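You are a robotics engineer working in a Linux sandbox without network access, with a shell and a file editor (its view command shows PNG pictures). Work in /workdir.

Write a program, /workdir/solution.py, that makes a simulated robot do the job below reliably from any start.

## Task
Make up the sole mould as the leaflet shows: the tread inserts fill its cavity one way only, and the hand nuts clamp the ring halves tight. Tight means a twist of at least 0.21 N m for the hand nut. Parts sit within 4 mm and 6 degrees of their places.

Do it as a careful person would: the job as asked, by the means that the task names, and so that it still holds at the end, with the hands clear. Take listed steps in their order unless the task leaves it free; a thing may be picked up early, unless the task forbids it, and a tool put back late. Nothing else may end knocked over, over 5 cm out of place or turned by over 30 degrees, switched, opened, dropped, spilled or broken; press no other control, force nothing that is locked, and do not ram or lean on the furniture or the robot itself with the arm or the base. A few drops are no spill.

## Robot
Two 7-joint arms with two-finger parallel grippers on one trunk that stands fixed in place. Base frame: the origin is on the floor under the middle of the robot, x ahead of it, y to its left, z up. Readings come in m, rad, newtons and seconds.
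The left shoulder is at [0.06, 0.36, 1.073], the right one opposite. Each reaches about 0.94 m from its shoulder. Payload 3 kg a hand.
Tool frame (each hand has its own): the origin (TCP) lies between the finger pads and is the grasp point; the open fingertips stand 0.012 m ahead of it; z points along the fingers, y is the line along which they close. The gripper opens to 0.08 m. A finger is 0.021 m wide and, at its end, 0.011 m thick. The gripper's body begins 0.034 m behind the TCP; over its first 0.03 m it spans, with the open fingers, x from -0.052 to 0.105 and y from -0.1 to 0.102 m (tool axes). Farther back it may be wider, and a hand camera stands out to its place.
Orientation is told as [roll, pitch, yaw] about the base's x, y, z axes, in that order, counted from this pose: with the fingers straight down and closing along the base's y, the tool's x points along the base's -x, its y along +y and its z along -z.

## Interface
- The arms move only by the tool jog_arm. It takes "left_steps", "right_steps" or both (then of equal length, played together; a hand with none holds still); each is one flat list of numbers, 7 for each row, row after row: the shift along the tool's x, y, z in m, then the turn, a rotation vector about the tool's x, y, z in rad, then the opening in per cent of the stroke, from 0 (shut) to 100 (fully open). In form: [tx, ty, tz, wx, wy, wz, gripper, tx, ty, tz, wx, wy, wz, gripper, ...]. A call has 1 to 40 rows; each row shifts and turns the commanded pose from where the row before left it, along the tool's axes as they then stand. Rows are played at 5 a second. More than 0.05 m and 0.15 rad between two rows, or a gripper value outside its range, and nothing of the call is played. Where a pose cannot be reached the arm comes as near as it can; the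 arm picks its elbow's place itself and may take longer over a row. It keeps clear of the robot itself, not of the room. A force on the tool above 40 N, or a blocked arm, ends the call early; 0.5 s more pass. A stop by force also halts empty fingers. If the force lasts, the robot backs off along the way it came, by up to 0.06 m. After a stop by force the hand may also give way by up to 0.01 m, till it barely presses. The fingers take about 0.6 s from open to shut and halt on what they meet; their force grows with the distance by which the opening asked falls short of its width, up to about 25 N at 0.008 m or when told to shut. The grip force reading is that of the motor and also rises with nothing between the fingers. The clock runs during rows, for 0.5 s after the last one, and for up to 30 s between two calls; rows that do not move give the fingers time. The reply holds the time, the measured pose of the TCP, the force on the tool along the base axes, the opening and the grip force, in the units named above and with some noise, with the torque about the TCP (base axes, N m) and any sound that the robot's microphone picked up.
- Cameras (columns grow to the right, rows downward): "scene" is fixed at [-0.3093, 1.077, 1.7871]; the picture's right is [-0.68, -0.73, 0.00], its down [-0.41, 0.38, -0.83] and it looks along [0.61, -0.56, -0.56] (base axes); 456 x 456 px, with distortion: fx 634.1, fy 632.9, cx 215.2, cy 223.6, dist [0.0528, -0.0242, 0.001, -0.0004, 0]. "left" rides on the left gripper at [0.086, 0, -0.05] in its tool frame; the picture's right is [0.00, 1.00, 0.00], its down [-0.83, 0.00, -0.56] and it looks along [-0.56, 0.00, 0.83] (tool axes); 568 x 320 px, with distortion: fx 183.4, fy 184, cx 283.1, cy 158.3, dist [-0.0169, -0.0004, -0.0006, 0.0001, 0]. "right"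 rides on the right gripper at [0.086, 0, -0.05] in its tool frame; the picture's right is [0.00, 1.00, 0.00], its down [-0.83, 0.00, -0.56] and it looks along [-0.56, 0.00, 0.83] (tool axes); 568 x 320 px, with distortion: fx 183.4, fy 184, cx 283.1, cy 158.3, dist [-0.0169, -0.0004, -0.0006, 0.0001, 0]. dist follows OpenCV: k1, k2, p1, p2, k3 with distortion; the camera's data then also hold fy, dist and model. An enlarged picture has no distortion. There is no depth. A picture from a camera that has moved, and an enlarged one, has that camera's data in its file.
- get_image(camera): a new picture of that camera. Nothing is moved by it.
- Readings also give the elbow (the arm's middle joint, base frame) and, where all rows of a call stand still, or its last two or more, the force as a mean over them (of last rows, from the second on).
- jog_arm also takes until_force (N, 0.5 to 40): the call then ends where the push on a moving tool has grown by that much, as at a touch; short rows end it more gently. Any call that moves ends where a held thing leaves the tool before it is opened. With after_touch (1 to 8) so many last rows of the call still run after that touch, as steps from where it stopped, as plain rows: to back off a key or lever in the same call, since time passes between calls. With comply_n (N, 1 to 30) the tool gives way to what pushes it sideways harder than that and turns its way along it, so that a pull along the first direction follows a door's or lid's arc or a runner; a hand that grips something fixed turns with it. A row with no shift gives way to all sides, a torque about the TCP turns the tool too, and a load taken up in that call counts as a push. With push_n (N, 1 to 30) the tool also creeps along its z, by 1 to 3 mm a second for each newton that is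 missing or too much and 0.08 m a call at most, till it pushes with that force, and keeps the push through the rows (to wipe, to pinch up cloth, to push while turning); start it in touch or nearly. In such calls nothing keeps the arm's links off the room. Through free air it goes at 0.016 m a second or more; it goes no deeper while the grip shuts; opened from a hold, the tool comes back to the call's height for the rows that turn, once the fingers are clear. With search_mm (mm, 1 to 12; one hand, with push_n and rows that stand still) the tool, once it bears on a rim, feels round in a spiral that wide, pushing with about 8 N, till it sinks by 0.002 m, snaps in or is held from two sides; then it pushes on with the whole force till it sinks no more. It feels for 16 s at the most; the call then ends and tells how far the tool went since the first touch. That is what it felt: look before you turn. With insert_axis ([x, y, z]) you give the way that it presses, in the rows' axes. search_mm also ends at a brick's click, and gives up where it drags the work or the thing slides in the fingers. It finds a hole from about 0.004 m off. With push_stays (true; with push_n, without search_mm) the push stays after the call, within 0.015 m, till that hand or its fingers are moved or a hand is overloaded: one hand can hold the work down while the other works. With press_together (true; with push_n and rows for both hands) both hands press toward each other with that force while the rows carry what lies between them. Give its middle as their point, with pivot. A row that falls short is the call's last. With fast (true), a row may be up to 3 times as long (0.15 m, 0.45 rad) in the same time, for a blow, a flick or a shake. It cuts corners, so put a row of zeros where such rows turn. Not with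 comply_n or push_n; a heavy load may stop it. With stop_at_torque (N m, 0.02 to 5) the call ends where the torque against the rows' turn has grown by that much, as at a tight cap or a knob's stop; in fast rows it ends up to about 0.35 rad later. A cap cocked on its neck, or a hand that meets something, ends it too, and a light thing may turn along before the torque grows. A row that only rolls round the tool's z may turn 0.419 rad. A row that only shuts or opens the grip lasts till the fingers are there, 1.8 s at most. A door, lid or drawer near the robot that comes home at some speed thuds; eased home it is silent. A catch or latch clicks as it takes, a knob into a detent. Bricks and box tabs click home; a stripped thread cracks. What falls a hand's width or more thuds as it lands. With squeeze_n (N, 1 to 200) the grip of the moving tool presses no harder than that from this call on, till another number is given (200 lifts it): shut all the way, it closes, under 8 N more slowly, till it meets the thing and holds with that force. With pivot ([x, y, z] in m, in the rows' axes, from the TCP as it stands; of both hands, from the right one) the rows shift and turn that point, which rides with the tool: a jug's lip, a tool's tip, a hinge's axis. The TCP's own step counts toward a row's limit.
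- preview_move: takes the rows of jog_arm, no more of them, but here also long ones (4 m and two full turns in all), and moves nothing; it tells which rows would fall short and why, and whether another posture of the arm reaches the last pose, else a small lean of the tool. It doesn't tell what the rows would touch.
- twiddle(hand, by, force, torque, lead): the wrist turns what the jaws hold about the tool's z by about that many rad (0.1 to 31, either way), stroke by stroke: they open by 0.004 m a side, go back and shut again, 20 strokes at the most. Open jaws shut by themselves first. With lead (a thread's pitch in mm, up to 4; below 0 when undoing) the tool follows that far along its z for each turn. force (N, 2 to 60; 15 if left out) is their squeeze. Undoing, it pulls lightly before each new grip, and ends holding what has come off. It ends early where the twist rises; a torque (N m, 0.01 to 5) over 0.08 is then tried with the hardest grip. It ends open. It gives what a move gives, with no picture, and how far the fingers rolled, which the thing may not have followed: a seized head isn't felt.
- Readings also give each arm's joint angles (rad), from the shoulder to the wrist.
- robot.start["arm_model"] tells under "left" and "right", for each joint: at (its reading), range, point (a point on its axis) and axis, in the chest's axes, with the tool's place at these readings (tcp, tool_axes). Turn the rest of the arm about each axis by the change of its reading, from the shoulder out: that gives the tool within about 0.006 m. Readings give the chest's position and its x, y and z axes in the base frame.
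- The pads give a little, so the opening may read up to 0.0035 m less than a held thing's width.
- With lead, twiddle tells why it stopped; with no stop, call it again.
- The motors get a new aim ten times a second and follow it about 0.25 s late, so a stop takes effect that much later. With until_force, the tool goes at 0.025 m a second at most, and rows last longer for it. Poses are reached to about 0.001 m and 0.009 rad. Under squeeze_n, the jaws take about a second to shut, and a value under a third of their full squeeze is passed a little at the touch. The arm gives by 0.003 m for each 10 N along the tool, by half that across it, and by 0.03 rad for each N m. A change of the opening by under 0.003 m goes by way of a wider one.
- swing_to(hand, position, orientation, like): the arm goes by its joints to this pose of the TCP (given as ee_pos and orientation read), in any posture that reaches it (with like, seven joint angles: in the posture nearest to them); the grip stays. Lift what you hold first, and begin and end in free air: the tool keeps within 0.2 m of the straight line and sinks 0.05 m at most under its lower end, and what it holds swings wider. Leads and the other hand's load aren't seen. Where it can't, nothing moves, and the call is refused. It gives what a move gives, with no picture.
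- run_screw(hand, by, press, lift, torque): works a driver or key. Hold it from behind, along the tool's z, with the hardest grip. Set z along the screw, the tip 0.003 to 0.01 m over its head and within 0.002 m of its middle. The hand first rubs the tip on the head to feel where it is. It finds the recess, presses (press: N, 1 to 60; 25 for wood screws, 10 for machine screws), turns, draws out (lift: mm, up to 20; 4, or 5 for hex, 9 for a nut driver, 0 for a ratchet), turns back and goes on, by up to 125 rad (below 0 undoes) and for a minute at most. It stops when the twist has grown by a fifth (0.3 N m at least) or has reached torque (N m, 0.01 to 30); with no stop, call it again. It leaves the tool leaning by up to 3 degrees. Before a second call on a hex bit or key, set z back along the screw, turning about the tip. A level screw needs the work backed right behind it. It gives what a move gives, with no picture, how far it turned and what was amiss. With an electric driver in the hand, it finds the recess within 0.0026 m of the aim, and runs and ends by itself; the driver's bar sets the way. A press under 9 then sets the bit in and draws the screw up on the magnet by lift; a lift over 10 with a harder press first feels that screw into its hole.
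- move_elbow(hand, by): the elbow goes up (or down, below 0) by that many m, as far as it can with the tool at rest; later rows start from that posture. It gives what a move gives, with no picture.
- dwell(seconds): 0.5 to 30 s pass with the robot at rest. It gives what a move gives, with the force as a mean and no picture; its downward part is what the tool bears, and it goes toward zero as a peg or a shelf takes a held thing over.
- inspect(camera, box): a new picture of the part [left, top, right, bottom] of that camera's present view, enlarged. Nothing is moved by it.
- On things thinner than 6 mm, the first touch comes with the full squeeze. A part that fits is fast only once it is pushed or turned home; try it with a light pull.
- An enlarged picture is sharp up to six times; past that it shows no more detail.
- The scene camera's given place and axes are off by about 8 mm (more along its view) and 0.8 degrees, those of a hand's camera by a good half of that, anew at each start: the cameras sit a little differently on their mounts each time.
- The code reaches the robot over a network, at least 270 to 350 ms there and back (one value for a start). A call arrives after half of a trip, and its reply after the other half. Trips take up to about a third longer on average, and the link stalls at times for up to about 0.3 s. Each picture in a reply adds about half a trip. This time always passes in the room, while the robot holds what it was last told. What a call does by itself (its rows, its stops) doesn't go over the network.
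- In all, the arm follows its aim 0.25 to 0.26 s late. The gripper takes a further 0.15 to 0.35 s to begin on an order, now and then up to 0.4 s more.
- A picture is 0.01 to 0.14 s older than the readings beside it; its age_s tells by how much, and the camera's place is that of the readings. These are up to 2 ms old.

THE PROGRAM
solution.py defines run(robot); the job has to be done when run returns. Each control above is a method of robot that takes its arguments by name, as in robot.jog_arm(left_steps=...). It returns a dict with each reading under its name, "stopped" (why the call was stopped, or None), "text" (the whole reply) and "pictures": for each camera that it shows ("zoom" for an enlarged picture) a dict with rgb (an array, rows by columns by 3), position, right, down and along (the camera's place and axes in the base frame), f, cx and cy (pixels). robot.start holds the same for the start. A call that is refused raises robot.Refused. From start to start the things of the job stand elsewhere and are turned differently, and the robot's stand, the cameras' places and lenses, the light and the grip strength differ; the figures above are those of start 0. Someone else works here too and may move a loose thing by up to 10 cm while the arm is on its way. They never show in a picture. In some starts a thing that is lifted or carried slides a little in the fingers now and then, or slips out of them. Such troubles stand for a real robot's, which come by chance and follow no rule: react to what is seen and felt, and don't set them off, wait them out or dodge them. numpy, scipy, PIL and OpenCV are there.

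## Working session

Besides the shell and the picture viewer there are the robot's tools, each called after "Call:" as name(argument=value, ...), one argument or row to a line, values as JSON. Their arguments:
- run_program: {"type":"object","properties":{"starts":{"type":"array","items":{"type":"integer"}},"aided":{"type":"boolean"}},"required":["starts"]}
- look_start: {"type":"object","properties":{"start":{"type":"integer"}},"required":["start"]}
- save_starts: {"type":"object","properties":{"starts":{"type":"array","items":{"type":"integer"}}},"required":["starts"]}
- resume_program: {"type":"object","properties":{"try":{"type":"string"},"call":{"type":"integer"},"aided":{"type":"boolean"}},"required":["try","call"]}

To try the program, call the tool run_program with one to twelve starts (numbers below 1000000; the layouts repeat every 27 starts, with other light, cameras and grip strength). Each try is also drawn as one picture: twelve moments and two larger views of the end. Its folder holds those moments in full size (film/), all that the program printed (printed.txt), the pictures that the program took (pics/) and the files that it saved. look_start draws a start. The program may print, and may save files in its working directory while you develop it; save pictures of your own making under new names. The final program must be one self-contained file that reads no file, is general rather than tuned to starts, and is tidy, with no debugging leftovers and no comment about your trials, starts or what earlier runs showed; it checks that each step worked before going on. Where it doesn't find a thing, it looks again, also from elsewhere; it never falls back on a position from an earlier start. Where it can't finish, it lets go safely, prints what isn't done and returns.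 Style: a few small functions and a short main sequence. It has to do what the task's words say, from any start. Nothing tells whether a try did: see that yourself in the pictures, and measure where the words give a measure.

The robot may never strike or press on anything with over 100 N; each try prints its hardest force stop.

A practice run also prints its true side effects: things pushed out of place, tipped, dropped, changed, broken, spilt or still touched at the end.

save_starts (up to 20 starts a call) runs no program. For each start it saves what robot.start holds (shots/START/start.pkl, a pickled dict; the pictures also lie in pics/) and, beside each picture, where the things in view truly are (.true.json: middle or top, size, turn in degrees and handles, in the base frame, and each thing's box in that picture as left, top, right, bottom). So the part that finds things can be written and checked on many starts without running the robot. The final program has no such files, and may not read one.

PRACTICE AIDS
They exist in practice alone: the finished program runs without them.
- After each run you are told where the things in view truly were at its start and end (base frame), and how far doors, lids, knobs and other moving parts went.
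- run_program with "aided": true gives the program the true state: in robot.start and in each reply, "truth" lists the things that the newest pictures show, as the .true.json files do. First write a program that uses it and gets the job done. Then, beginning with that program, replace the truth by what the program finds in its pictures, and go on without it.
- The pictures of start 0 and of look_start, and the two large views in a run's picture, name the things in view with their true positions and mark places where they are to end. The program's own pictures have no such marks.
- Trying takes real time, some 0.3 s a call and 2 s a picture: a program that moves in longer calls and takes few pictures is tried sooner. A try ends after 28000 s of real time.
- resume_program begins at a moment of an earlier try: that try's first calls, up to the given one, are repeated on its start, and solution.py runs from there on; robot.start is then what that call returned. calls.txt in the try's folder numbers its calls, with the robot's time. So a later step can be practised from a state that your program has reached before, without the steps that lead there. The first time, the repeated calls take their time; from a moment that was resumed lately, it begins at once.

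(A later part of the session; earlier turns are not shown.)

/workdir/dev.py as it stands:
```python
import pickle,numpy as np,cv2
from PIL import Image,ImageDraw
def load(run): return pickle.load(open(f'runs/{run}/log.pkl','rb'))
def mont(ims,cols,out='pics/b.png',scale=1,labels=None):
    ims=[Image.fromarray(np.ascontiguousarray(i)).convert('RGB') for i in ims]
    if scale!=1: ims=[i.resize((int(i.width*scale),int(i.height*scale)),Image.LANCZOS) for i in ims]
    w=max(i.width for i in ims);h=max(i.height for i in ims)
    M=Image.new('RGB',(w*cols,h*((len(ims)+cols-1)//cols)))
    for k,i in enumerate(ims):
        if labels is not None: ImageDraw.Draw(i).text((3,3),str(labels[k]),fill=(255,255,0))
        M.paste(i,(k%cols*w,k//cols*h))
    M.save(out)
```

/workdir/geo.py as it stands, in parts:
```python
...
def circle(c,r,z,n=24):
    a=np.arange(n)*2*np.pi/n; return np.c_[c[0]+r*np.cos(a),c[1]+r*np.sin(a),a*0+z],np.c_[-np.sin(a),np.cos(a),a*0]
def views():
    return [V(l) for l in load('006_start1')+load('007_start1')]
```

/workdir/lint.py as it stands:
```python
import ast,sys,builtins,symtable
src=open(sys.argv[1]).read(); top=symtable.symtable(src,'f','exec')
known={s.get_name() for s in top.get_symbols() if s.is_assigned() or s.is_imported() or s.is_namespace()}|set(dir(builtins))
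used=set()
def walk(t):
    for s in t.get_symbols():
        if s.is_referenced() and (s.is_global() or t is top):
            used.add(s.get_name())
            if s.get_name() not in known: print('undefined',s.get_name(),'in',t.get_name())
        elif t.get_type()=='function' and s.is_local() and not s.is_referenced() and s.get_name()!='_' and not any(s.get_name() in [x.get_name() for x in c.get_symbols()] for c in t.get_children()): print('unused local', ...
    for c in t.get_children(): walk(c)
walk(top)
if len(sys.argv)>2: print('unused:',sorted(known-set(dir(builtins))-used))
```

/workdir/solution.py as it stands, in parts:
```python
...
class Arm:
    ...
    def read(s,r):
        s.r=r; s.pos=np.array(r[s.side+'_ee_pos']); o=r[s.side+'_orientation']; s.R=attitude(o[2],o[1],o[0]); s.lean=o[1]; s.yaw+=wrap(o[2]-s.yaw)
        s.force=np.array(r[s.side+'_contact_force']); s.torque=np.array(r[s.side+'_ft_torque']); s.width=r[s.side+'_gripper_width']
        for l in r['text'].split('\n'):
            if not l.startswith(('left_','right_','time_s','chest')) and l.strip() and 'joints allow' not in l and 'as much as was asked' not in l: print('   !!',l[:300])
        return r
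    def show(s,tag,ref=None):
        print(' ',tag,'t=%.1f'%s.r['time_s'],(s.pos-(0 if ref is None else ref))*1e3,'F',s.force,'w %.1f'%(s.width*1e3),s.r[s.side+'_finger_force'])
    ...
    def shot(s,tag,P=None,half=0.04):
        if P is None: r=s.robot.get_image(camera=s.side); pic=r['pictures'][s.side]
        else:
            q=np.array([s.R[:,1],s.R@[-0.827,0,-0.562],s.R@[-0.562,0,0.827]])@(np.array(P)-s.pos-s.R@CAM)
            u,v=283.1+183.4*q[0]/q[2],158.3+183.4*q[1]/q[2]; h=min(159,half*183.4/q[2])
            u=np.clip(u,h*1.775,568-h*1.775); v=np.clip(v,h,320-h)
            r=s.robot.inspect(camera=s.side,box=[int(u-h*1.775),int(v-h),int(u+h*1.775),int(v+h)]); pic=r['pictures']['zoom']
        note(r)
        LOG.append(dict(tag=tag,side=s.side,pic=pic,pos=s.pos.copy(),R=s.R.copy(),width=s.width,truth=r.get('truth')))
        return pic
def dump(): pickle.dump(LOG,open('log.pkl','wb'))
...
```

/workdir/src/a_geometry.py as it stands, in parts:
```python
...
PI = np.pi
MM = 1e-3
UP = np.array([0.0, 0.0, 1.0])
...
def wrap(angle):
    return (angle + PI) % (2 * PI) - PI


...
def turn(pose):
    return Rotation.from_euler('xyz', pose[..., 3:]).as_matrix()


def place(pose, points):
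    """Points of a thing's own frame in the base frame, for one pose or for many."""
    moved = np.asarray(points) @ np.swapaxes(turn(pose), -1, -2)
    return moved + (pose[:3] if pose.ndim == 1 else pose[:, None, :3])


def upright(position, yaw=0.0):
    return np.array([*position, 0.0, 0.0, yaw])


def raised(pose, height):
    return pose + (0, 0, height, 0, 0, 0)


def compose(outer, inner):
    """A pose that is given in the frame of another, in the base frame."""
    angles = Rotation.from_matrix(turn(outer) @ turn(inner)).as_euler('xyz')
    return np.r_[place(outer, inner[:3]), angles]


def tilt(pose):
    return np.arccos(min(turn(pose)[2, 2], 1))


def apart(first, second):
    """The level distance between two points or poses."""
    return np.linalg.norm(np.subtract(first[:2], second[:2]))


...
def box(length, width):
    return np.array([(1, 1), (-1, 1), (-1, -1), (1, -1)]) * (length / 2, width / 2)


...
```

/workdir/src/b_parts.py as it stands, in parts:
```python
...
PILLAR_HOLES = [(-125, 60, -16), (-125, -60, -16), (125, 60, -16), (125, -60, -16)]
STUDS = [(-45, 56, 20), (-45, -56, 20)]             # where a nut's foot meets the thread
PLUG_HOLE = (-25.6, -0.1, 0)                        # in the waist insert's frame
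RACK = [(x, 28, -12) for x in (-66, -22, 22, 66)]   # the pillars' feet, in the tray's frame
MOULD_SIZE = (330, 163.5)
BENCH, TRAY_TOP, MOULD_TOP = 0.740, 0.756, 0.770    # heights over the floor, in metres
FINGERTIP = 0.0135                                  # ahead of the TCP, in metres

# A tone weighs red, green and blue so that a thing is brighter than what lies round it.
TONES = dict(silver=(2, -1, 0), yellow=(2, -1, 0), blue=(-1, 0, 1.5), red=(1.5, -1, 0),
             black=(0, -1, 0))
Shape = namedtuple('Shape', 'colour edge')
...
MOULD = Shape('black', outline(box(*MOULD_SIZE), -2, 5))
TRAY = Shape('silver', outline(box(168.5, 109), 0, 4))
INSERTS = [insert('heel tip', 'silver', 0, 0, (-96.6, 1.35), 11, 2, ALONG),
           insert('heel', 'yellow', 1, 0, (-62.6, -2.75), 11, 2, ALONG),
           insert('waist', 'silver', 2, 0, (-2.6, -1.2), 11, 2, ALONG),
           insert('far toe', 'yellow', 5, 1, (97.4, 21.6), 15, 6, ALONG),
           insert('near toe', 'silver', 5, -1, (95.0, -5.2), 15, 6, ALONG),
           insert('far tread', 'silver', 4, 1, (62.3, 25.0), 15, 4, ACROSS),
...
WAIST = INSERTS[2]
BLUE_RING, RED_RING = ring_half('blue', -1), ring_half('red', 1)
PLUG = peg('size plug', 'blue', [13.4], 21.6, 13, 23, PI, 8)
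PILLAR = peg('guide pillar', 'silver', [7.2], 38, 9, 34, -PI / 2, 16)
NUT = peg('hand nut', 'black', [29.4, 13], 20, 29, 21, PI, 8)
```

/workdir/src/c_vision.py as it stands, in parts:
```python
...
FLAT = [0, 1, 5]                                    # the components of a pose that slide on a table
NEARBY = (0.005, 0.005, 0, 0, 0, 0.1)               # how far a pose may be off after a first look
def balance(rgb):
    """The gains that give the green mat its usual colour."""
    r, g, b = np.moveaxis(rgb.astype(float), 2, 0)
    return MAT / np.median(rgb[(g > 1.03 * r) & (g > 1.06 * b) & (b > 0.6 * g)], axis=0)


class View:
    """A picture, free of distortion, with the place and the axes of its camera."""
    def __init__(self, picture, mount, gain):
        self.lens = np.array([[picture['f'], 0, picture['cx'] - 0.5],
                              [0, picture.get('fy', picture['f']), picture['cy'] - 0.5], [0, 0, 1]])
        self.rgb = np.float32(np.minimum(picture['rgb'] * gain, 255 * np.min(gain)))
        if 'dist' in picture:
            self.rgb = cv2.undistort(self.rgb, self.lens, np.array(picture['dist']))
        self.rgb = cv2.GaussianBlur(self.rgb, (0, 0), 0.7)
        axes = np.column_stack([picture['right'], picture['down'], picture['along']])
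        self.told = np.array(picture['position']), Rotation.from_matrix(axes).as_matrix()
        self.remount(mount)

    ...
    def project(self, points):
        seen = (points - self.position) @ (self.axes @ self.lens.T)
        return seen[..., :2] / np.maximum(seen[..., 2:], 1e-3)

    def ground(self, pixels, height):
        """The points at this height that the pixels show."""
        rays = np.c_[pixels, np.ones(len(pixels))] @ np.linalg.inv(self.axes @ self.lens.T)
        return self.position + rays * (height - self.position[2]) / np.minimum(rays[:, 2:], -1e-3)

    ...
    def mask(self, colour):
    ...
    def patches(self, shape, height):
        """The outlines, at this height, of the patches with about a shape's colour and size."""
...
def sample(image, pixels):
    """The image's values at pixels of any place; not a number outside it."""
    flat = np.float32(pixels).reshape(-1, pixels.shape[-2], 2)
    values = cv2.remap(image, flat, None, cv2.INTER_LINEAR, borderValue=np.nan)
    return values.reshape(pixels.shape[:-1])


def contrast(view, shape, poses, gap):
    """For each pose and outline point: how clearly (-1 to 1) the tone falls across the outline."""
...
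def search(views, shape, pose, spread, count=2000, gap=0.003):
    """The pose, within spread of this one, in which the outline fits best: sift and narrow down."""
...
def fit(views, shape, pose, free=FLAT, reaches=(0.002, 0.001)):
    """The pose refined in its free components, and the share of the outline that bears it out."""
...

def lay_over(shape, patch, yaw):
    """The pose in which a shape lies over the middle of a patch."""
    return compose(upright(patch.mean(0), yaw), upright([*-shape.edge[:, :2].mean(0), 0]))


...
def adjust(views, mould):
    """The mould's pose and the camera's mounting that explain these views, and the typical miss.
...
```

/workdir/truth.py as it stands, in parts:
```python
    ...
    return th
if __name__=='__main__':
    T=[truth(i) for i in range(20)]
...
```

```bash
cd /workdir && python3 - <<'E'
s=open('src/b_parts.py').read()
s=s.replace("black=(0, -1, 0))","black=(0, -1, 0), grey=(1, -2, 1))")
s=s.replace("FINGERTIP = 0.0135                                  # ahead of the TCP, in metres\n","")
open('src/b_parts.py','w').write(s)
s=open('src/a_geometry.py').read()
s=s.replace('''def tilt(pose):''','''def inverse(pose):
    back = turn(pose).T
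    return np.r_[-back @ pose[:3], Rotation.from_matrix(back).as_euler('xyz')]


def tilt(pose):''')
open('src/a_geometry.py','w').write(s)
E
cat > src/d_arm.py <<'E'
# ---------------------------------------------------------------- the arms

CAMERA = np.array([0.086, 0.0, -0.05])              # its place and its axes in the tool frame
CAMERA_AXES = np.array([[0, -0.827, -0.562], [1, 0, 0], [0, -0.562, 0.827]])
CLEAR = 0.845                                       # a hand this high passes over everything


class Trouble(Exception):
    """A step went wrong in a way that another try may mend."""


class Unfinished(Exception):
    """The job can't go on."""


def tool_axes(pose):
    return turn(pose) * (-1, 1, -1)


class Arm:
    """An arm with its gripper and camera. Pitch leans the hand so that its camera's side rises."""

    def __init__(self, robot, side):
        self.robot, self.side, self.sign = robot, side, 1 if side == 'left' else -1
        self.shoulder = np.array([0.06, 0.36 * self.sign, 1.073])
        self.opening, self.holding = 0.08, False
        self.mount, self.mould = np.zeros(6), None
        self.whole = robot.start['pictures'][side]
        self.read(robot.start)

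    def read(self, reply):
        self.pose = self.unwound(np.r_[reply[self.side + '_ee_pos'],
                                       reply[self.side + '_orientation']])
        self.width = reply[self.side + '_gripper_width']
        return reply.get('stopped') or ''

    def easy_yaw(self, pose):
        """The yaw that puts the wrist's roll in the middle of its range."""
        x, y = pose[:2] - self.shoulder[:2]
        return np.arctan2(y, x) - self.sign * PI / 4

    def unwound(self, pose):
        return np.r_[pose[:5], self.easy_yaw(pose) + wrap(pose[5] - self.easy_yaw(pose))]

    def shortfall(self, pose):
        """How far a pose lies beyond the arm's reach and the wrist's roll; zero within them."""
        fingers = tool_axes(pose)[:, 2]
        wrist = pose[:3] - 0.207 * fingers - self.shoulder
        stretch = np.hypot(wrist @ fingers, np.linalg.norm(np.cross(wrist, fingers)) - 0.088)
        return max(stretch - 0.712, 0) + max(abs(wrap(pose[5] - self.easy_yaw(pose))) - 2.76, 0)

    def jog(self, rows, **options):
        """Play rows of shifts and turns. Tell whether a stop that the options ask for came."""
        rows = np.c_[rows, np.full(len(rows), self.opening / 0.0008)]
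        for first in range(0, len(rows), 40):
            steps = {self.side + '_steps': rows[first:first + 40].ravel().tolist()}
            stop = self.read(self.robot.jog_arm(**steps, **options))
            if self.holding and (self.width < 0.005 or 'left the tool' in stop):
                self.holding = False
                raise Trouble('it slipped out of the fingers')
            if stop and not options:
                raise Trouble(stop)
            if stop:
                return True
        return False

    def go(self, goal, step=0.04, **options):
        goal = self.unwound(goal)
        change = goal - self.pose
        count = int(max(np.linalg.norm(change[:3]) / step, np.linalg.norm(change[3:]) / 0.13)) + 1
        axes = tool_axes(np.linspace(self.pose, goal, count + 1))
        back = np.swapaxes(axes[:-1], 1, 2)
        turns = Rotation.from_matrix(back @ axes[1:]).as_rotvec()
        return self.jog(np.c_[back @ change[:3] / count, turns], **options)

    def travel(self, goal):
        """Up, across and down to a pose, with a last step that takes out what is left."""
        step = 0.025 if self.holding else 0.04
        if self.pose[2] < CLEAR - 0.005:
            self.go(raised(self.pose, CLEAR - self.pose[2]), step)
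        if goal[2] < CLEAR:
            self.go(raised(goal, CLEAR - goal[2]), step)
        self.go(goal, step)
        self.go(goal)

    def feel(self, goal, force):
        """Creep towards a pose. Tell whether something was met on the way."""
        return self.go(goal, MM, until_force=force)

    def line_up(self, goal):
        """Come down to a pose from straight above, judging the line by several readings."""
        for _ in range(3):
            line = []
            for height in (0.008, 0.004, 0):
                self.go(raised(self.pose, goal[2] + height - self.pose[2]), until_force=5)
                line.append(self.pose[:2])
            miss = goal[:2] - np.mean(line, axis=0)
            if np.linalg.norm(miss) < 0.0006:
                break
            self.go(np.r_[self.pose[:2] + miss, raised(goal, 0.012)[2:]])

    def press(self, force, **options):
        """Push straight down, giving way as the options say."""
        down = (tool_axes(self.pose).T @ -UP).tolist()
        self.jog(np.zeros((12, 6)), push_n=force, insert_axis=down, **options)

    def set_fingers(self, opening):
        self.opening, self.holding = min(opening, 0.08), False
        self.jog(np.zeros((1, 6)))

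    def aim(self, point, distance, yaw=PI, lean=0.6):
        """Point the camera at a point from this far. At the usual lean it looks straight down."""
        pose = np.array([0, 0, 0, 0, lean, -self.sign * yaw])
        pose[:3] = point[:3] - tool_axes(pose) @ (CAMERA + CAMERA_AXES[:, 2] * distance)
        self.travel(pose)

    def look(self, point=None, radius=0.045):
        """A whole picture, or an enlarged one of what lies round a point."""
        if point is None:
            picture = self.whole = self.robot.get_image(camera=self.side)['pictures'][self.side]
        else:
            seen = (tool_axes(self.pose).T @ (point[:3] - self.pose[:3]) - CAMERA) @ CAMERA_AXES
            scale, size = self.whole['f'] / seen[2], np.array(self.whole['rgb'].shape[1::-1])
            half = size * min(radius * scale / size[1], 0.5)
            middle = np.clip(size / 2 + seen[:2] * scale, half, size - half)
            window = np.r_[middle - half, middle + half].round().astype(int).tolist()
            picture = self.robot.inspect(camera=self.side, box=window)['pictures']['zoom']
        self.pose[:3] = picture['position'] - tool_axes(self.pose) @ CAMERA
        return View(picture, self.mount, balance(self.whole['rgb']))

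    def park(self):
        self.opening = 0.08
        self.travel(upright([0.5, 0.45 * self.sign, 1.05], -self.sign * PI / 2))


E
cat > src/e_finding.py <<'E'
# ---------------------------------------------------------------- finding things

LEFT_AREA, MIDDLE_AREA, RIGHT_AREA = (0.68, 0.31), (0.72, 0.0), (0.66, -0.31)
FAR_LEFT_AREA, FAR_RIGHT_AREA = (0.82, 0.1), (0.8, -0.28)
MOULD_VIEWS = [(0.2, PI, 0.6), (0.2, PI, 0), (0.22, PI + 0.8, 0.3), (0.2, PI / 2, 0),
               (0.28, PI / 2, 0.3), (0.2, 0, 0), (0.2, 0, 0.3), (0.2, -0.9, 0)]


def lookouts(arm, first):
    """Places to look at in turn: the first, then the others on the arm's side, nearest first."""
    areas = [LEFT_AREA, MIDDLE_AREA, RIGHT_AREA, FAR_LEFT_AREA, FAR_RIGHT_AREA]
    areas = sorted((area for area in areas if area[1] * arm.sign > -0.2 and area != first),
                   key=lambda area: apart(area, first))
    return [np.array([*area, BENCH]) for area in [first] + areas]


def find_mould(arm):
    """Look at the mould from several sides, which also shows how the camera sits on the hand."""
    rough = MOULD._replace(colour='grey')
    for lookout in lookouts(arm, MIDDLE_AREA):
        arm.aim(lookout, 0.39)
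        view = arm.look()
        pose = search([view], rough, upright([*lookout[:2], MOULD_TOP], -PI / 2),
                      (0.1, 0.1, 0.015, 0, 0, 0.2), 8000, 0.008)
        if contrast(view, rough, pose[None], 0.003).mean() < 0.4:
            continue
        pose[2], views = MOULD_TOP, []
        for where in MOULD_VIEWS:
            arm.aim(pose, *where)
            views.append(arm.look())
        mould, mount, miss = adjust(views, pose)
        if miss < 0.4:
            arm.mould, arm.mount = mould, mount
            return
    raise Unfinished('the mould was not found')


def on_mould(arm, millimetres):
    return compose(arm.mould, upright(np.multiply(millimetres, MM)))


def inside_mould(arm, points):
    """How far inside the mould's outline points lie; below zero outside it."""
    local = place(inverse(arm.mould), points)[..., :2]
    return (np.multiply(MOULD_SIZE, MM / 2) - abs(local)).min(-1)


def radius(part):
    return max(0.5 * np.ptp(part.edge[:, 0]) - 0.02, 0.045)


def examine_plate(arm, part, guess):
    """The pose of an insert or ring half on the bench, unless what lies there is another part."""
    middle = place(guess, part.edge[:, :3].mean(0) * (1, 1, 0))
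    view = arm.look(middle, radius(part))

    def match(shape):
        return locate([view], shape, lay_over(shape, middle, 0), (0.01, 0.01, 0, 0, 0, PI), 4000,
                      FLAT + [2])
    pose, share = match(part)
    rivals = [other for other in INSERTS if other.colour == part.colour and other is not part]
    if share > 0.5 and abs(pose[2] - BENCH) < 0.015 and all(match(r)[1] < share for r in rivals):
        return upright(view.ground(view.project(pose[None, :3]), BENCH)[0], pose[5])


def lettering(view, plug):
    """The yaw of the number on the plug's top."""
    grid = np.mgrid[-6:6:0.2, -6:6:0.2].reshape(2, -1).T * MM
    grid = grid[np.linalg.norm(grid, axis=1) < 0.0058]
    points = plug[:3] + np.c_[grid, np.full(len(grid), PLUG.edge[0, 2])]
    red = sample(view.rgb[..., 0].copy(), view.project(points)[None])[0]
    x, y = np.linalg.eigh(np.cov(grid[red >= (red.max() + np.median(red)) / 2].T))[1][:, 1]
    return np.arctan2(y, x) % PI - PI


def examine_peg(arm, part, guess):
    """The pose of an upright round part, from straight above, or None if it isn't there."""
    top = raised(guess, part.edge[0, 2])
    arm.aim(top, 0.14)
    view = arm.look(top, 0.03)
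    off = 0.003 if part is PILLAR else 0.012
    pose, share = locate([view], part, guess, (off, off, 0, 0, 0, 0), 2000, (0, 1))
    if share > 0.55:
        return upright(pose[:3], lettering(view, pose) if part is PLUG else guess[5])


def rack(arm, view):
    """The places in the tray's rack that still hold a pillar."""
    for patch in view.patches(TRAY, TRAY_TOP):
        tray, share = locate([view], TRAY, upright(patch.mean(0), -PI / 2),
                             (0.015, 0.015, 0, 0, 0, 0.2), 4000)
        if share > 0.4:
            return [compose(tray, upright(np.multiply(foot, MM))) for foot in RACK]
    return []


def guesses(arm, part):
    """Where, off the mould, a whole picture suggests that the part may be."""
    view = arm.look()
    if part is PILLAR:
        return rack(arm, view)
    level, top = (BENCH, 0.008) if part.seat else (TRAY_TOP, 0.018)
    middles = [patch.mean(0) - UP * top for patch in view.patches(part, level + top)]
    return [lay_over(part, middle, -PI / 2) for middle in middles if inside_mould(arm, middle) < 0]


def find(arm, part, area):
    """The part's pose: look for it in this area first, then in the others."""
    for lookout in lookouts(arm, area):
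        arm.opening = 0.08
        arm.aim(lookout, 0.36 if part.seat else 0.25)
        for guess in guesses(arm, part):
            pose = (examine_plate if part.seat else examine_peg)(arm, part, guess)
            if pose is not None:
                return pose
    raise Unfinished(f'the {part.name} was not found')


def free_spot(arm):
    """The place on the mat, in easy reach, that has the most room round it."""
    arm.aim(np.array([*LEFT_AREA, BENCH]), 0.36)
    view = arm.look()
    x, y = np.mgrid[0.58:0.86:0.002, 0.15:0.53:0.002]
    grid = np.stack([x, y, np.full_like(x, BENCH)], -1)
    taken = np.uint8(~(sample(np.float32(view.mask('mat')), view.project(grid)) > 0.5))
    room = cv2.distanceTransform(1 - cv2.morphologyEx(taken, cv2.MORPH_OPEN, np.ones((7, 7))),
                                 cv2.DIST_L2, 3)
    easy = (abs(x - 0.71) < 0.06) & (abs(y - 0.34) < 0.12)
    return grid[easy][room[easy].argmax()]


def sits(arm, part, seat):
    """Whether a picture from where the hand is shows the part down in its seat."""
    view = arm.look(seat, radius(part))
    pose, share = locate([view], part, seat, NEARBY, free=FLAT if part.seat else (0, 1))
    if part.seat and tilt(fit([view], part, pose, range(6))[0]) > 0.15:
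        return False
    return share > 0.45 and apart(pose, seat) < 0.0045


E
cat > src/f_handling.py <<'E'
# ---------------------------------------------------------------- handling

HOVER = 0.055
LEANS = np.arange(0, 0.65, 0.1)
TIGHT = 0.3                                         # N m, with a margin over the 0.21 asked for


def grip_on(part, yaw, lean):
    """The hand's pose in the part's frame. A leaning hand stands back and a little higher."""
    back = 0.01 * np.sin(lean)
    return np.array([back * np.cos(yaw), back * np.sin(yaw), part.height + 0.4 * back, 0, lean, yaw])


def hindrance(arm, part, pose, grip):
    """How far a grip on a part in this pose is out of reach or runs a finger into the mould."""
    hand = compose(pose, grip)
    tips = place(hand, np.c_[box(0.026, part.width + 0.044), np.full(4, -0.0135)])
    overlap = np.minimum(inside_mould(arm, tips), MOULD_TOP - 0.008 - tips[:, 2])
    return arm.shortfall(hand) + max(overlap.max(), 0)


def pick(arm, part, pose, grip):
    """Grip a part and lift it. Tell where it lay and how it is held."""
    arm.opening = part.width + 0.014
    arm.travel(compose(pose, raised(grip, HOVER)))
    if part.seat:
        pose, share = locate([arm.look(pose, radius(part))], part, pose)
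        if share < 0.4:
            raise Trouble('it is no longer where it was seen')
    arm.go(compose(pose, raised(grip, 0.026)))
    if arm.feel(compose(pose, grip), 2):
        arm.go(raised(arm.pose, MM))
    short = arm.pose[2] - compose(pose, grip)[2]
    if short > 0.008:
        raise Trouble('the fingers came down on something')
    arm.set_fingers(0)
    if abs(arm.width - part.width) > 0.003:
        raise Trouble('the fingers did not close on it')
    arm.holding = True
    arm.go(raised(arm.pose, 0.02), 0.005)
    return pose, raised(grip, short)


def lower(arm, hand, depth):
    """Lower the held part into a seat, feeling for the way in. Tell whether it went in."""
    arm.travel(raised(hand, depth + 0.018))
    arm.line_up(raised(hand, depth + 0.006))
    arm.feel(raised(hand, -0.004), 5)
    if arm.pose[2] > hand[2] + 0.0025:
        arm.press(14, comply_n=1)
    if arm.pose[2] > hand[2] + 0.6 * depth:
        arm.press(14, search_mm=3)
    return arm.pose[2] < hand[2] + 0.6 * depth


def let_go(arm):
    """Open the fingers a little and lift them clear."""
    arm.set_fingers(max(arm.opening, arm.width + 0.006))
    arm.go(raised(arm.pose, HOVER))


def set_down(arm, hand):
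    arm.travel(raised(hand, 0.02))
    arm.feel(raised(hand, -0.008), 3)
    let_go(arm)


def set_aside(arm, part, pose, seat):
    """Move an insert to a free spot, and turn it as near to its seat's yaw as the wrist allows."""
    spot = free_spot(arm)

    def awkwardness(grip):
        askew = abs(wrap((grip[5] - part.yaws[0]) * part.sides)) / part.sides
        return 100 * hindrance(arm, part, pose, grip) + grip[4] + 3 * askew
    grip = min((grip_on(part, yaw, lean) for lean in LEANS for yaw in np.arange(24) * PI / 12),
               key=awkwardness)
    pose, grip = pick(arm, part, pose, grip)
    turns = np.linspace(np.clip(wrap(seat[5] - pose[5]), -1, 1), 0, 6)
    goal = min((upright(spot, pose[5] + angle) for angle in turns),
               key=lambda goal: arm.shortfall(compose(goal, grip)))
    set_down(arm, compose(goal, grip))
    return goal


def screw_down(arm):
    """Turn the nut that rests on its stud until it is tight on the ring half."""
    start = arm.pose[2]
    arm.holding = False
    for _ in range(6):
        stop = arm.read(arm.robot.twiddle(hand=arm.side, by=31, lead=1.25, torque=TIGHT))
        if stop:
            break
    arm.opening = arm.width
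    if 'rose to the torque' not in stop or start - arm.pose[2] < 0.004:
        raise Trouble('it did not run down and tighten')


def bring(arm, part, pose, seat):
    """Take a part from its pose to its seat, and check that it is there."""
    def trouble(grip):
        return hindrance(arm, part, pose, grip) + arm.shortfall(compose(seat, grip))
    grips = [grip_on(part, yaw, lean) for lean in LEANS for yaw in part.yaws]
    if part in INSERTS and (tilt(pose) > 0 or trouble(min(grips, key=trouble)) > 0):
        pose = set_aside(arm, part, pose, seat)
    pose, grip = pick(arm, part, pose, min(grips, key=trouble))
    if not lower(arm, compose(seat, grip), part.depth):
        lower(arm, compose(pose, grip), part.depth)
        raise Trouble('it did not go in, and is back where it was')
    if part is NUT:
        screw_down(arm)
    let_go(arm)
    if part is not NUT and not sits(arm, part, seat):
        raise Trouble('it is not seen in its seat')


def put(arm, part, seat, area):
    """Put a part in its seat. After any trouble, look for it anew and try again."""
    for _ in range(8):
        try:
            return bring(arm, part, find(arm, part, area), seat)
        except Trouble as trouble:
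            print(f'{part.name}: {trouble}')
            area = tuple(arm.pose[:2])
            let_go(arm)
    raise Unfinished(f'the {part.name} could not be put in')


def plug_seat(arm):
    """The hole in the waist insert, as it lies now."""
    seat = on_mould(arm, WAIST.seat)
    arm.aim(seat, 0.17)
    pose, share = locate([arm.look(seat)], WAIST, seat)
    if share < 0.4:
        raise Unfinished('the waist insert is not in its seat')
    return compose(pose, upright(np.multiply(PLUG_HOLE, MM)))


def run(robot):
    left, right = Arm(robot, 'left'), Arm(robot, 'right')
    try:
        left.park()
        find_mould(right)
        right.park()
        find_mould(left)
        for part in INSERTS:
            put(left, part, on_mould(left, part.seat), LEFT_AREA)
        left.park()
        put(right, PLUG, plug_seat(right), RIGHT_AREA)
        for foot in PILLAR_HOLES:
            put(right, PILLAR, on_mould(right, foot), RIGHT_AREA)
        right.park()
        put(left, BLUE_RING, on_mould(left, BLUE_RING.seat), FAR_LEFT_AREA)
        left.park()
        put(right, RED_RING, on_mould(right, RED_RING.seat), FAR_RIGHT_AREA)
        for stud in STUDS:
            put(right, NUT, on_mould(right, stud), RIGHT_AREA)
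        right.park()
    except Unfinished as reason:
        print('Not done:', reason)
E
python3 - <<'E'
s=open('/workdir/src/c_vision.py').read()
s=s.replace('''def lay_over(shape, patch, yaw):
    """The pose in which a shape lies over the middle of a patch."""
    return compose(upright(patch.mean(0), yaw), upright([*-shape.edge[:, :2].mean(0), 0]))''','''def lay_over(shape, point, yaw):
    """The pose that puts the middle of a shape's outline over a point."""
    return compose(upright(point, yaw), upright([*-shape.edge[:, :2].mean(0), 0]))''')
open('/workdir/src/c_vision.py','w').write(s)
E
cat > tail.py <<'E'


# ================================================================ development logging
import pickle as _pk, time as _time, traceback as _tb, os as _os
np.set_printoptions(precision=1, suppress=True, linewidth=220)
_LOG, _CTX, _T = [], ['start'], dict(t=0, n=0, truth=[])
_KEY={(0.044,0.059):'heel tip insert',(0.044,0.06):'heel insert',(0.058,0.072):'waist insert',(0.042,0.041):'near ball insert',(0.035,0.043):'far ball insert',(0.036,0.044):'near tread insert',(0.044,0.04):'far tread insert',(0.045,0.041):'near toe insert',(0.04,0.033):'far toe insert',(0.29,0.087):'blue ring half',(0.29,0.076):'red ring half',(0.014,0.014):'size plug'}
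def _say(*a):
    with open('trace.txt', 'a') as f: print('%4d %5.0f' % (_T['n'], _T['t']), *a, file=f)
class _Proxy:
    def __init__(s, r): s._r = r; s.start = r.start; s.Refused = r.Refused
    def __getattr__(s, name):
        f = getattr(s._r, name)
        def call(**k):
            r = f(**k); _T['n'] += 1; _T['t'] = r.get('time_s', _T['t']); _T['last'] = r
            if r.get('truth'): _T['truth'] = r['truth']
            for l in r['text'].split('\n'):
                if name not in ('get_image', 'inspect') and l.strip() and not l.startswith(('left_', 'right_', 'time_s', 'chest', 'stops so far', 'strokes', 'fingers rolled')) and 'joints allow' not in l and 'as much as was asked' not in l: _say('   !!', l[:170])
            if name in ('get_image', 'inspect'):
                pic = dict(list(r['pictures'].values())[0]); pic['rgb'] = cv2.imencode('.png', pic['rgb'])[1]
                _LOG.append(dict(n=_T['n'], tag=' > '.join(_CTX[1:]), side=k['camera'], pic=pic, truth=r.get('truth')))
            return r
        return call
def _f(p): return 'None' if p is None else '(%.1f %.1f %.1f | %.1f %.1f %.1f)' % (*(p[:3] * 1e3), *np.degrees(p[3:]))
def _trace(name, show=None):
    f = globals()[name]
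    def g(*a, **k):
        part = next((x for x in a if isinstance(x, Part)), None)
        _CTX.append(name + (':' + part.name if part else ''))
        try:
            r = f(*a, **k)
            if show: _say('  ' * len(_CTX) + _CTX[-1], show(r, *a))
            return r
        except Trouble as e:
            if not getattr(e, 'said', 0): e.said = 1; _say('  ' * len(_CTX) + _CTX[-1], 'TROUBLE', e, _f(a[0].pose), 'w %.1f' % (a[0].width * 1e3))
            raise
        finally: _CTX.pop()
    globals()[name] = g
def _truth(part):
    return [(t['centre'], t['yaw'], t['tilt']) for t in _T['truth'] if _KEY.get(tuple(t['size'][:2]), t['name']) == part.name]
_locate = locate
def locate(views, shape, pose, *a, **k):
    r = _locate(views, shape, pose, *a, **k)
    _LOG[-1].setdefault('fits', []).append((getattr(shape, 'name', shape.colour), pose.copy(), r[0].copy(), r[1]))
    if not _CTX[-1].startswith('examine_plate'): _say('  ' * len(_CTX) + '  locate', getattr(shape, 'name', ''), _f(np.r_[r[0][:3] - pose[:3], wrap(r[0][3:] - pose[3:])]), 'q %.2f' % r[1])
    return r
_look = Arm.look
def look(s, *a, **k):
    v = _look(s, *a, **k); _LOG[-1].update(pose=s.pose.copy(), mount=s.mount.copy(), mould=s.mould, gain=balance(s.whole['rgb']), width=s.width); return v
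Arm.look = look
for _n in ('feel', 'press'):
    def _mk(n):
        f = getattr(Arm, n)
        def g(s, *a, **k):
            r = f(s, *a, **k)
            if _CTX[-1] == 'lower': _say('  ' * len(_CTX) + '  ' + n, k, (s.pose[:3] - _T['hand'][:3]) * 1e3, 'F', np.array(_T['last'][s.side + '_contact_force']))
            return r
        return g
    setattr(Arm, _n, _mk(_n))
_lower = lower
def lower(arm, hand, depth): _T['hand'] = hand; return _lower(arm, hand, depth)
_line_up = Arm.line_up
def line_up(s, goal):
    _line_up(s, goal)
    if _INHAND: _CTX.append('inhand'); p = s.pose.copy(); s.look(raised(s.pose, -0.015), 0.2 if s.width > 0.04 else 0.035); s.pose = p; _CTX.pop()
Arm.line_up = line_up
_INHAND = True
_trace('find_mould', lambda r, arm: _f(arm.mould) + ' mount ' + str(arm.mount * 1e3))
_trace('find', lambda r, arm, part, *a: _f(r) + ' ' + str(_truth(part) if part is not PILLAR else ''))
_trace('examine_plate', lambda r, *a: ' '.join('%.2f' % x[3] for x in _LOG[-1].get('fits', [])))
_trace('examine_peg'); _trace('free_spot', lambda r, *a: r * 1e3)
_trace('pick', lambda r, arm, part, pose, grip: 'grip ' + _f(r[1]) + ' short %.1f w %.1f' % ((r[1][2] - grip[2]) * 1e3, arm.width * 1e3))
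_trace('lower'); _trace('set_aside', lambda r, *a: _f(r))
_trace('sits', lambda r, arm, part, seat: str(r) + ' ' + str(_truth(part) if part is not PILLAR else ''))
_trace('screw_down', lambda r, arm: _f(arm.pose)); _trace('plug_seat', lambda r, arm: _f(r)); _trace('bring'); _trace('put', lambda *a: 'DONE')
_run = run
def run(robot):
    try: _run(_Proxy(robot))
    except BaseException: _say(_tb.format_exc()); raise
    finally: _pk.dump(_LOG, open('log.pkl', 'wb'))
E
cat > build.sh <<'E'
#!/bin/bash
cd /workdir; cat src/*.py > final.py; python3 lint.py final.py u; awk 'length>100{print "long line " FNR}' final.py
if [ "$1" = final ]; then cp final.py solution.py; else cat final.py tail.py $1 > solution.py; python3 lint.py solution.py; fi; wc -l final.py
E
chmod +x build.sh; ./build.sh; python3 -c "
import pickle; s=pickle.load(open('shots/0/start.pkl','rb')); print(s.keys()); p=s['pictures']['left']; print({k:(v if k!='rgb' else v.shape) for k,v in p.items()})
exec(open('solution.py').read())"
```

```text
unused local length in peg
unused local height in patches
unused local .0 in genexpr
unused local views in search
unused local .0 in genexpr
unused local .0 in genexpr
unused local reach in fit
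unused local .0 in genexpr
unused local .0 in genexpr
unused local arm in rack
unused local tray in rack
unused local .0 in genexpr
unused local .0 in genexpr
unused: ['run']
long line 349
long line 661
unused local length in peg
unused local height in patches
unused local .0 in genexpr
unused local views in search
unused local .0 in genexpr
unused local .0 in genexpr
unused local reach in fit
unused local .0 in genexpr
unused local .0 in genexpr
unused local arm in rack
unused local tray in rack
unused local .0 in genexpr
unused local .0 in genexpr
unused local .0 in genexpr
unused local part in _truth
unused local r in lambda
unused local arm in lambda
unused local a in lambda
unused local r in lambda
unused local a in lambda
unused local .0 in genexpr
unused local a in lambda
unused local part in lambda
unused local pose in lambda
unused local a in lambda
unused local arm in lambda
unused local seat in lambda
unused local r in lambda
unused local arm in lambda
unused local a in lambda
809 final.py
dict_keys(['stopped', 'text', 'time_s', 'left_ee_pos', 'left_orientation', 'left_contact_force', 'left_ft_torque', 'left_gripper_width', 'left_finger_force', 'left_joint angles', 'left_elbow', 'right_ee_pos', 'right_orientation', 'right_contact_force', 'right_ft_torque', 'right_gripper_width', 'right_finger_force', 'right_joint angles', 'right_elbow', 'chest position', 'chest axes', 'pictures'])
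{'position': array([0.4266, 0.2683, 1.0506]), 'right': array([-2.e-04,  1.e+00,  9.e-04]), 'down': array([ 8.272e-01, -3.000e-04,  5.618e-01]), 'along': array([ 0.5618,  0.0009, -0.8272]), 'f': 183.4, 'cx': 283.1, 'cy': 158.3, 'fy': 184.0, 'dist': array([-0.0169, -0.0004, -0.0006,  0.0001,  0.    ]), 'model': 'radial', 'age_s': 0.04, 'rgb': (320, 568, 3)}
```

```bash
cd /workdir && python3 - <<'E'
import re
s=open('src/e_finding.py').read()
s=s.replace('''    areas = [LEFT_AREA, MIDDLE_AREA, RIGHT_AREA, FAR_LEFT_AREA, FAR_RIGHT_AREA]
    areas = sorted((area for area in areas if area[1] * arm.sign > -0.2 and area != first),
                   key=lambda area: apart(area, first))
    return [np.array([*area, BENCH]) for area in [first] + areas]''','''    zones = [zone for zone in (LEFT, MIDDLE, RIGHT, FAR_LEFT, FAR_RIGHT)
             if zone[1] * arm.sign > -0.2 and zone != first]
    zones.sort(key=lambda zone: apart(zone, first))
    return [np.array([*zone, BENCH]) for zone in [first] + zones]''')
s=s.replace('_AREA','').replace('def find(arm, part, area)','def find(arm, part, zone)').replace('lookouts(arm, area)','lookouts(arm, zone)').replace('in this area first','in this zone first').replace('def rack(arm, view)','def rack(view)').replace('rack(arm, view)','rack(view)')
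open('src/e_finding.py','w').write(s)
s=open('src/f_handling.py').read()
s=s.replace('_AREA','').replace('seat, area)','seat, zone)').replace('part, area)','part, zone)').replace('area = tuple','zone = tuple')
open('src/f_handling.py','w').write(s)
s=open('lint.py').read()
s=s.replace("elif t.get_type()=='function'","elif len(sys.argv)>3 and t.get_type()=='function'")
open('lint.py','w').write(s)
E
./build.sh
```

```text
unused: ['run']
long line 349
long line 661
809 final.py
```

Call:
run_program(
  starts=[1],
  aided=true,
)

```text
start 1: the program crashed; ended at 53 s after 31 calls; force stops 0; side effects: none; picture: runs/021_start1/film.png
truly, at the start (base frame, m): heel tip insert middle [0.722, 0.331, 0.75], turned 72.0 degrees; heel insert middle [0.843, 0.251, 0.75], turned -58.0 degrees; waist insert middle [0.634, 0.417, 0.75], turned -77.0 degrees; size plug middle [0.645, -0.32, 0.767], turned -83.0 degrees; ball insert middle [0.931, 0.32, 0.75], turned 28.0 degrees; ball insert middle [0.648, 0.25, 0.75], turned -35.0 degrees; tread insert middle [0.739, 0.42, 0.75], turned -116.0 degrees; tread insert middle [0.833, 0.336, 0.75], turned 157.0 degrees; toe insert middle [0.61, 0.324, 0.75], turned -126.0 degrees; toe insert middle [0.755, 0.238, 0.75], turned -88.0 degrees; guide pillar middle [0.698, -0.249, 0.763], turned -90.0 degrees; guide pillar middle [0.698, -0.293, 0.763], turned -90.0 degrees; guide pillar middle [0.698, -0.337, 0.763], turned -90.0 degrees; guide pillar middle [0.698, -0.381, 0.763], turned -90.0 degrees; ring half middle [0.892, 0.049, 0.755], turned -76.0 degrees; ring half middle [0.912, -0.276, 0.755], turned -80.0 degrees
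truly, at the end (base frame, m): heel tip insert middle [0.722, 0.331, 0.75], turned 72.0 degrees; heel insert middle [0.843, 0.251, 0.75], turned -58.0 degrees; waist insert middle [0.634, 0.417, 0.75], turned -77.0 degrees; size plug middle [0.645, -0.32, 0.767], turned -83.0 degrees; ball insert middle [0.931, 0.32, 0.75], turned 28.0 degrees; ball insert middle [0.648, 0.25, 0.75], turned -35.0 degrees; tread insert middle [0.739, 0.42, 0.75], turned -116.0 degrees; tread insert middle [0.833, 0.336, 0.75], turned 157.0 degrees; toe insert middle [0.61, 0.324, 0.75], turned -126.0 degrees; toe insert middle [0.755, 0.238, 0.75], turned -88.0 degrees; guide pillar middle [0.698, -0.249, 0.763], turned -90.0 degrees; guide pillar middle [0.698, -0.293, 0.763], turned -90.0 degrees; guide pillar middle [0.698, -0.337, 0.763], turned -90.0 degrees; guide pillar middle [0.698, -0.381, 0.763], turned -90.0 degrees; ring half middle [0.892, 0.049, 0.755], turned -76.0 degrees; ring half middle [0.912, -0.276, 0.755], turned -80.0 degrees
  return _methods._mean(a, axis=axis, dtype=dtype,
  ret = um.true_divide(
  ret = ret.dtype.type(ret / rcount)
Traceback (most recent call last):
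  File "solution.py", line 887, in run
    try: _run(_Proxy(robot))
         ~~~~^^^^^^^^^^^^^^^
  File "solution.py", line 792, in run
    find_mould(right)
    ~~~~~~~~~~^^^^^^^
  File "solution.py", line 840, in g
    r = f(*a, **k)
  File "solution.py", line 541, in find_mould
    mould, mount, miss = adjust(views, pose)
                         ~~~~~~^^^^^^^^^^^^^
  File "solution.py", line 369, in adjust
    found = [silhouette(view, mould, reach) for view in views]
             ~~~~~~~~~~^^^^^^^^^^^^^^^^^^^^
  File "solution.py", line 351, in silhouette
    return edges(view, MOULD._replace(edge=MOULD.edge[clear]), mould, reach)
  File "solution.py", line 298, in edges
    span = max(2, round(np.median(np.linalg.norm(along, axis=1)) * reach / MM))
                  ~~~~~^^^^^^^^^^^^^^^^^^^^^^^^^^^^^^^^^^^^^^^^^^^^^^^^^^^^^^^
ValueError: cannot convert float NaN to integer
```

```bash
cd /workdir && cat > dv.py <<'E'
import sys,time,glob,pickle
exec(open('final.py').read())
from dev import mont
np.set_printoptions(precision=2,suppress=True,linewidth=200)
def load(run):
    L=pickle.load(open(glob.glob(f'runs/{run}*/log.pkl')[0],'rb'))
    for l in L: l['pic']['rgb']=cv2.imdecode(l['pic']['rgb'],1)
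    return L
def view(l): return View(l['pic'],l['mount'],l['gain'])
SH={p.name:p for p in INSERTS+[BLUE_RING,RED_RING,PLUG,PILLAR,NUT]}
def draw(v,shape=None,pose=None,im=None,col=(255,0,255)):
    im=np.uint8(v.rgb.clip(0,255)) if im is None else im
    if shape is not None:
        for u in v.project(place(pose,shape.edge[:,:3])):
            if abs(u).max()<5000: cv2.circle(im,(int(round(u[0])),int(round(u[1]))),1,col,-1)
    return im
def show(L,cols=3,scale=1):
    ims=[]
    for l in L:
        v=view(l); im=draw(v)
        for n,p0,p,q in l.get('fits',[])[:1]:
            if n in SH: draw(v,SH[n],p,im)
        ims.append(im)
    mont(ims,cols,scale=scale,labels=['%d %s %s'%(l['n'],l['tag'][-70:],' '.join('%.2f'%f[3] for f in l.get('fits',[]))) for l in L])
KEY={(0.044,0.059):0,(0.044,0.06):1,(0.058,0.072):2,(0.042,0.041):8,(0.035,0.043):7,(0.036,0.044):6,(0.044,0.04):5,(0.045,0.041):4,(0.04,0.033):3,(0.29,0.087):9,(0.29,0.076):10,(0.014,0.014):11}
CEN=[(-99,1.4),(-62.7,.3),(-17.5,-1.4),(101.2,23.6),(99.7,-9.2),(63.1,23.8),(63.5,-14.4),(25.6,20.4),(25.4,-18),(0,-32),(0,37.7)]
PARTS=INSERTS+[BLUE_RING,RED_RING,PLUG]
def true_pose(l,i):
    for t in l['truth'] or []:
        if KEY.get(tuple(t['size'][:2]))==i:
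            p=upright([*t['centre'][:2],t['centre'][2]-t['size'][2]/2],np.radians(t['yaw']))
            if abs(p[2]-0.74)<0.002: p[2]=0.74
            if i<11: p[:3]=place(p,np.r_[np.subtract(PARTS[i].seat[:2],CEN[i]),0]*MM)
            return p
if __name__=='__main__':
    L=load(sys.argv[1]); a,b=int(sys.argv[2]),int(sys.argv[3]); pat=sys.argv[4] if len(sys.argv)>4 else ''
    import re
    S=[l for l in L if a<=l['n']<=b and re.search(pat,l['tag'])][:24]; show(S,3 if len(S)<=12 else 4,1 if len(S)<=12 else 0.8)
E
cat runs/021_start1/trace.txt | head; python3 dv.py 021 0 100
```

```text
  22    40    !! right hand out of reach, approached as far as the arm can: row 3 (row 3: the arm would meet the robot's body; short by 0.027 m and 0.0 rad)
  23    41    !! right hand out of reach, approached as far as the arm can: row 1 (row 1: the arm would meet the robot's body; short by 0.041 m and 0.0 rad)
  31    52 Traceback (most recent call last):
  File "solution.py", line 887, in run
    try: _run(_Proxy(robot))
         ~~~~^^^^^^^^^^^^^^^
  File "solution.py", line 792, in run
    find_mould(right)
    ~~~~~~~~~~^^^^^^^
  File "solution.py", line 840, in g/workdir/dv.py:12: RuntimeWarning: invalid value encountered in cast
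  im=np.uint8(v.rgb.clip(0,255)) if im is None else im
```

View /workdir/pics/b.png

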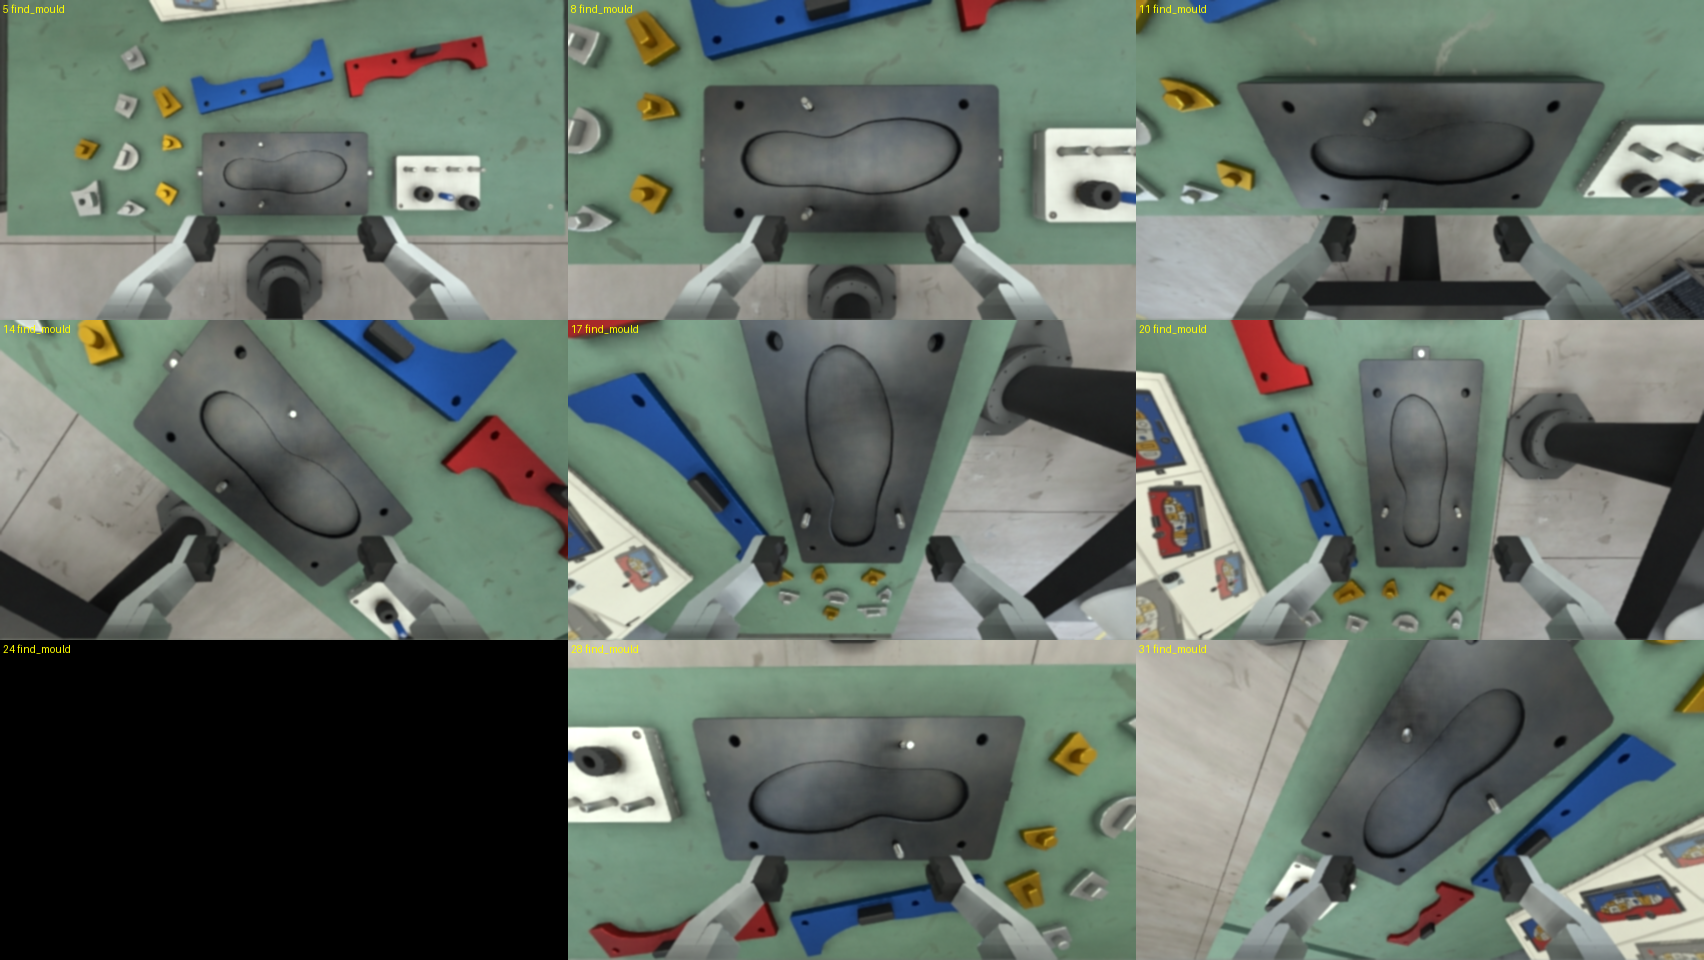

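```bash
cd /workdir && python3 -c "
from dv import *
L=load('021')
for l in L: print(l['n'],l['pose'],l['gain'],l['pic']['rgb'].mean((0,1)))
mont([L[6]['pic']['rgb'],L[5]['pic']['rgb']],2)
"; cat runs/021_start1/calls.txt | tail -14
```

```text
5 [ 0.68 -0.    1.04 -0.    0.6   3.14] [1.08 1.1  1.06] [110.22 120.48 113.45]
8 [ 0.65 -0.    0.88 -0.    0.6   3.14] [1.06 1.09 1.04] [102.94 113.54 108.73]
11 [ 0.72 -0.    0.89  0.   -0.    3.14] [1.02 1.06 1.02] [100.19 108.39 103.32]
14 [ 0.69 -0.01  0.91  0.    0.3   3.94] [1.2  1.23 1.17] [89.8  95.96 93.04]
17 [ 0.69 -0.03  0.89  0.   -0.    1.58] [1.1  1.14 1.1 ] [ 97.38 103.84 102.43]
20 [ 0.69 -0.02  0.96  0.    0.3   1.57] [1.15 1.18 1.13] [103.3  107.11 103.59]
24 [ 0.   -0.    0.76  0.    0.    0.  ] [nan nan nan] [70.04 70.78 73.69]
28 [ 0.7  -0.    0.89 -0.    0.3  -0.01] [1.08 1.11 1.05] [104.05 114.87 108.52]
31 [ 0.67  0.02  0.89  0.   -0.   -0.89] [1.15 1.18 1.13] [104.78 110.41 107.11]
18 32.5 s jog_arm
19 33.6 s jog_arm
20 33.9 s get_image
21 38.6 s jog_arm
22 40.2 s jog_arm
23 41.2 s jog_arm
24 41.5 s get_image
25 43.0 s jog_arm
26 47.5 s jog_arm
27 48.4 s jog_arm
28 48.7 s get_image
29 51.3 s jog_arm
30 52.3 s jog_arm
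31 52.6 s get_image
```

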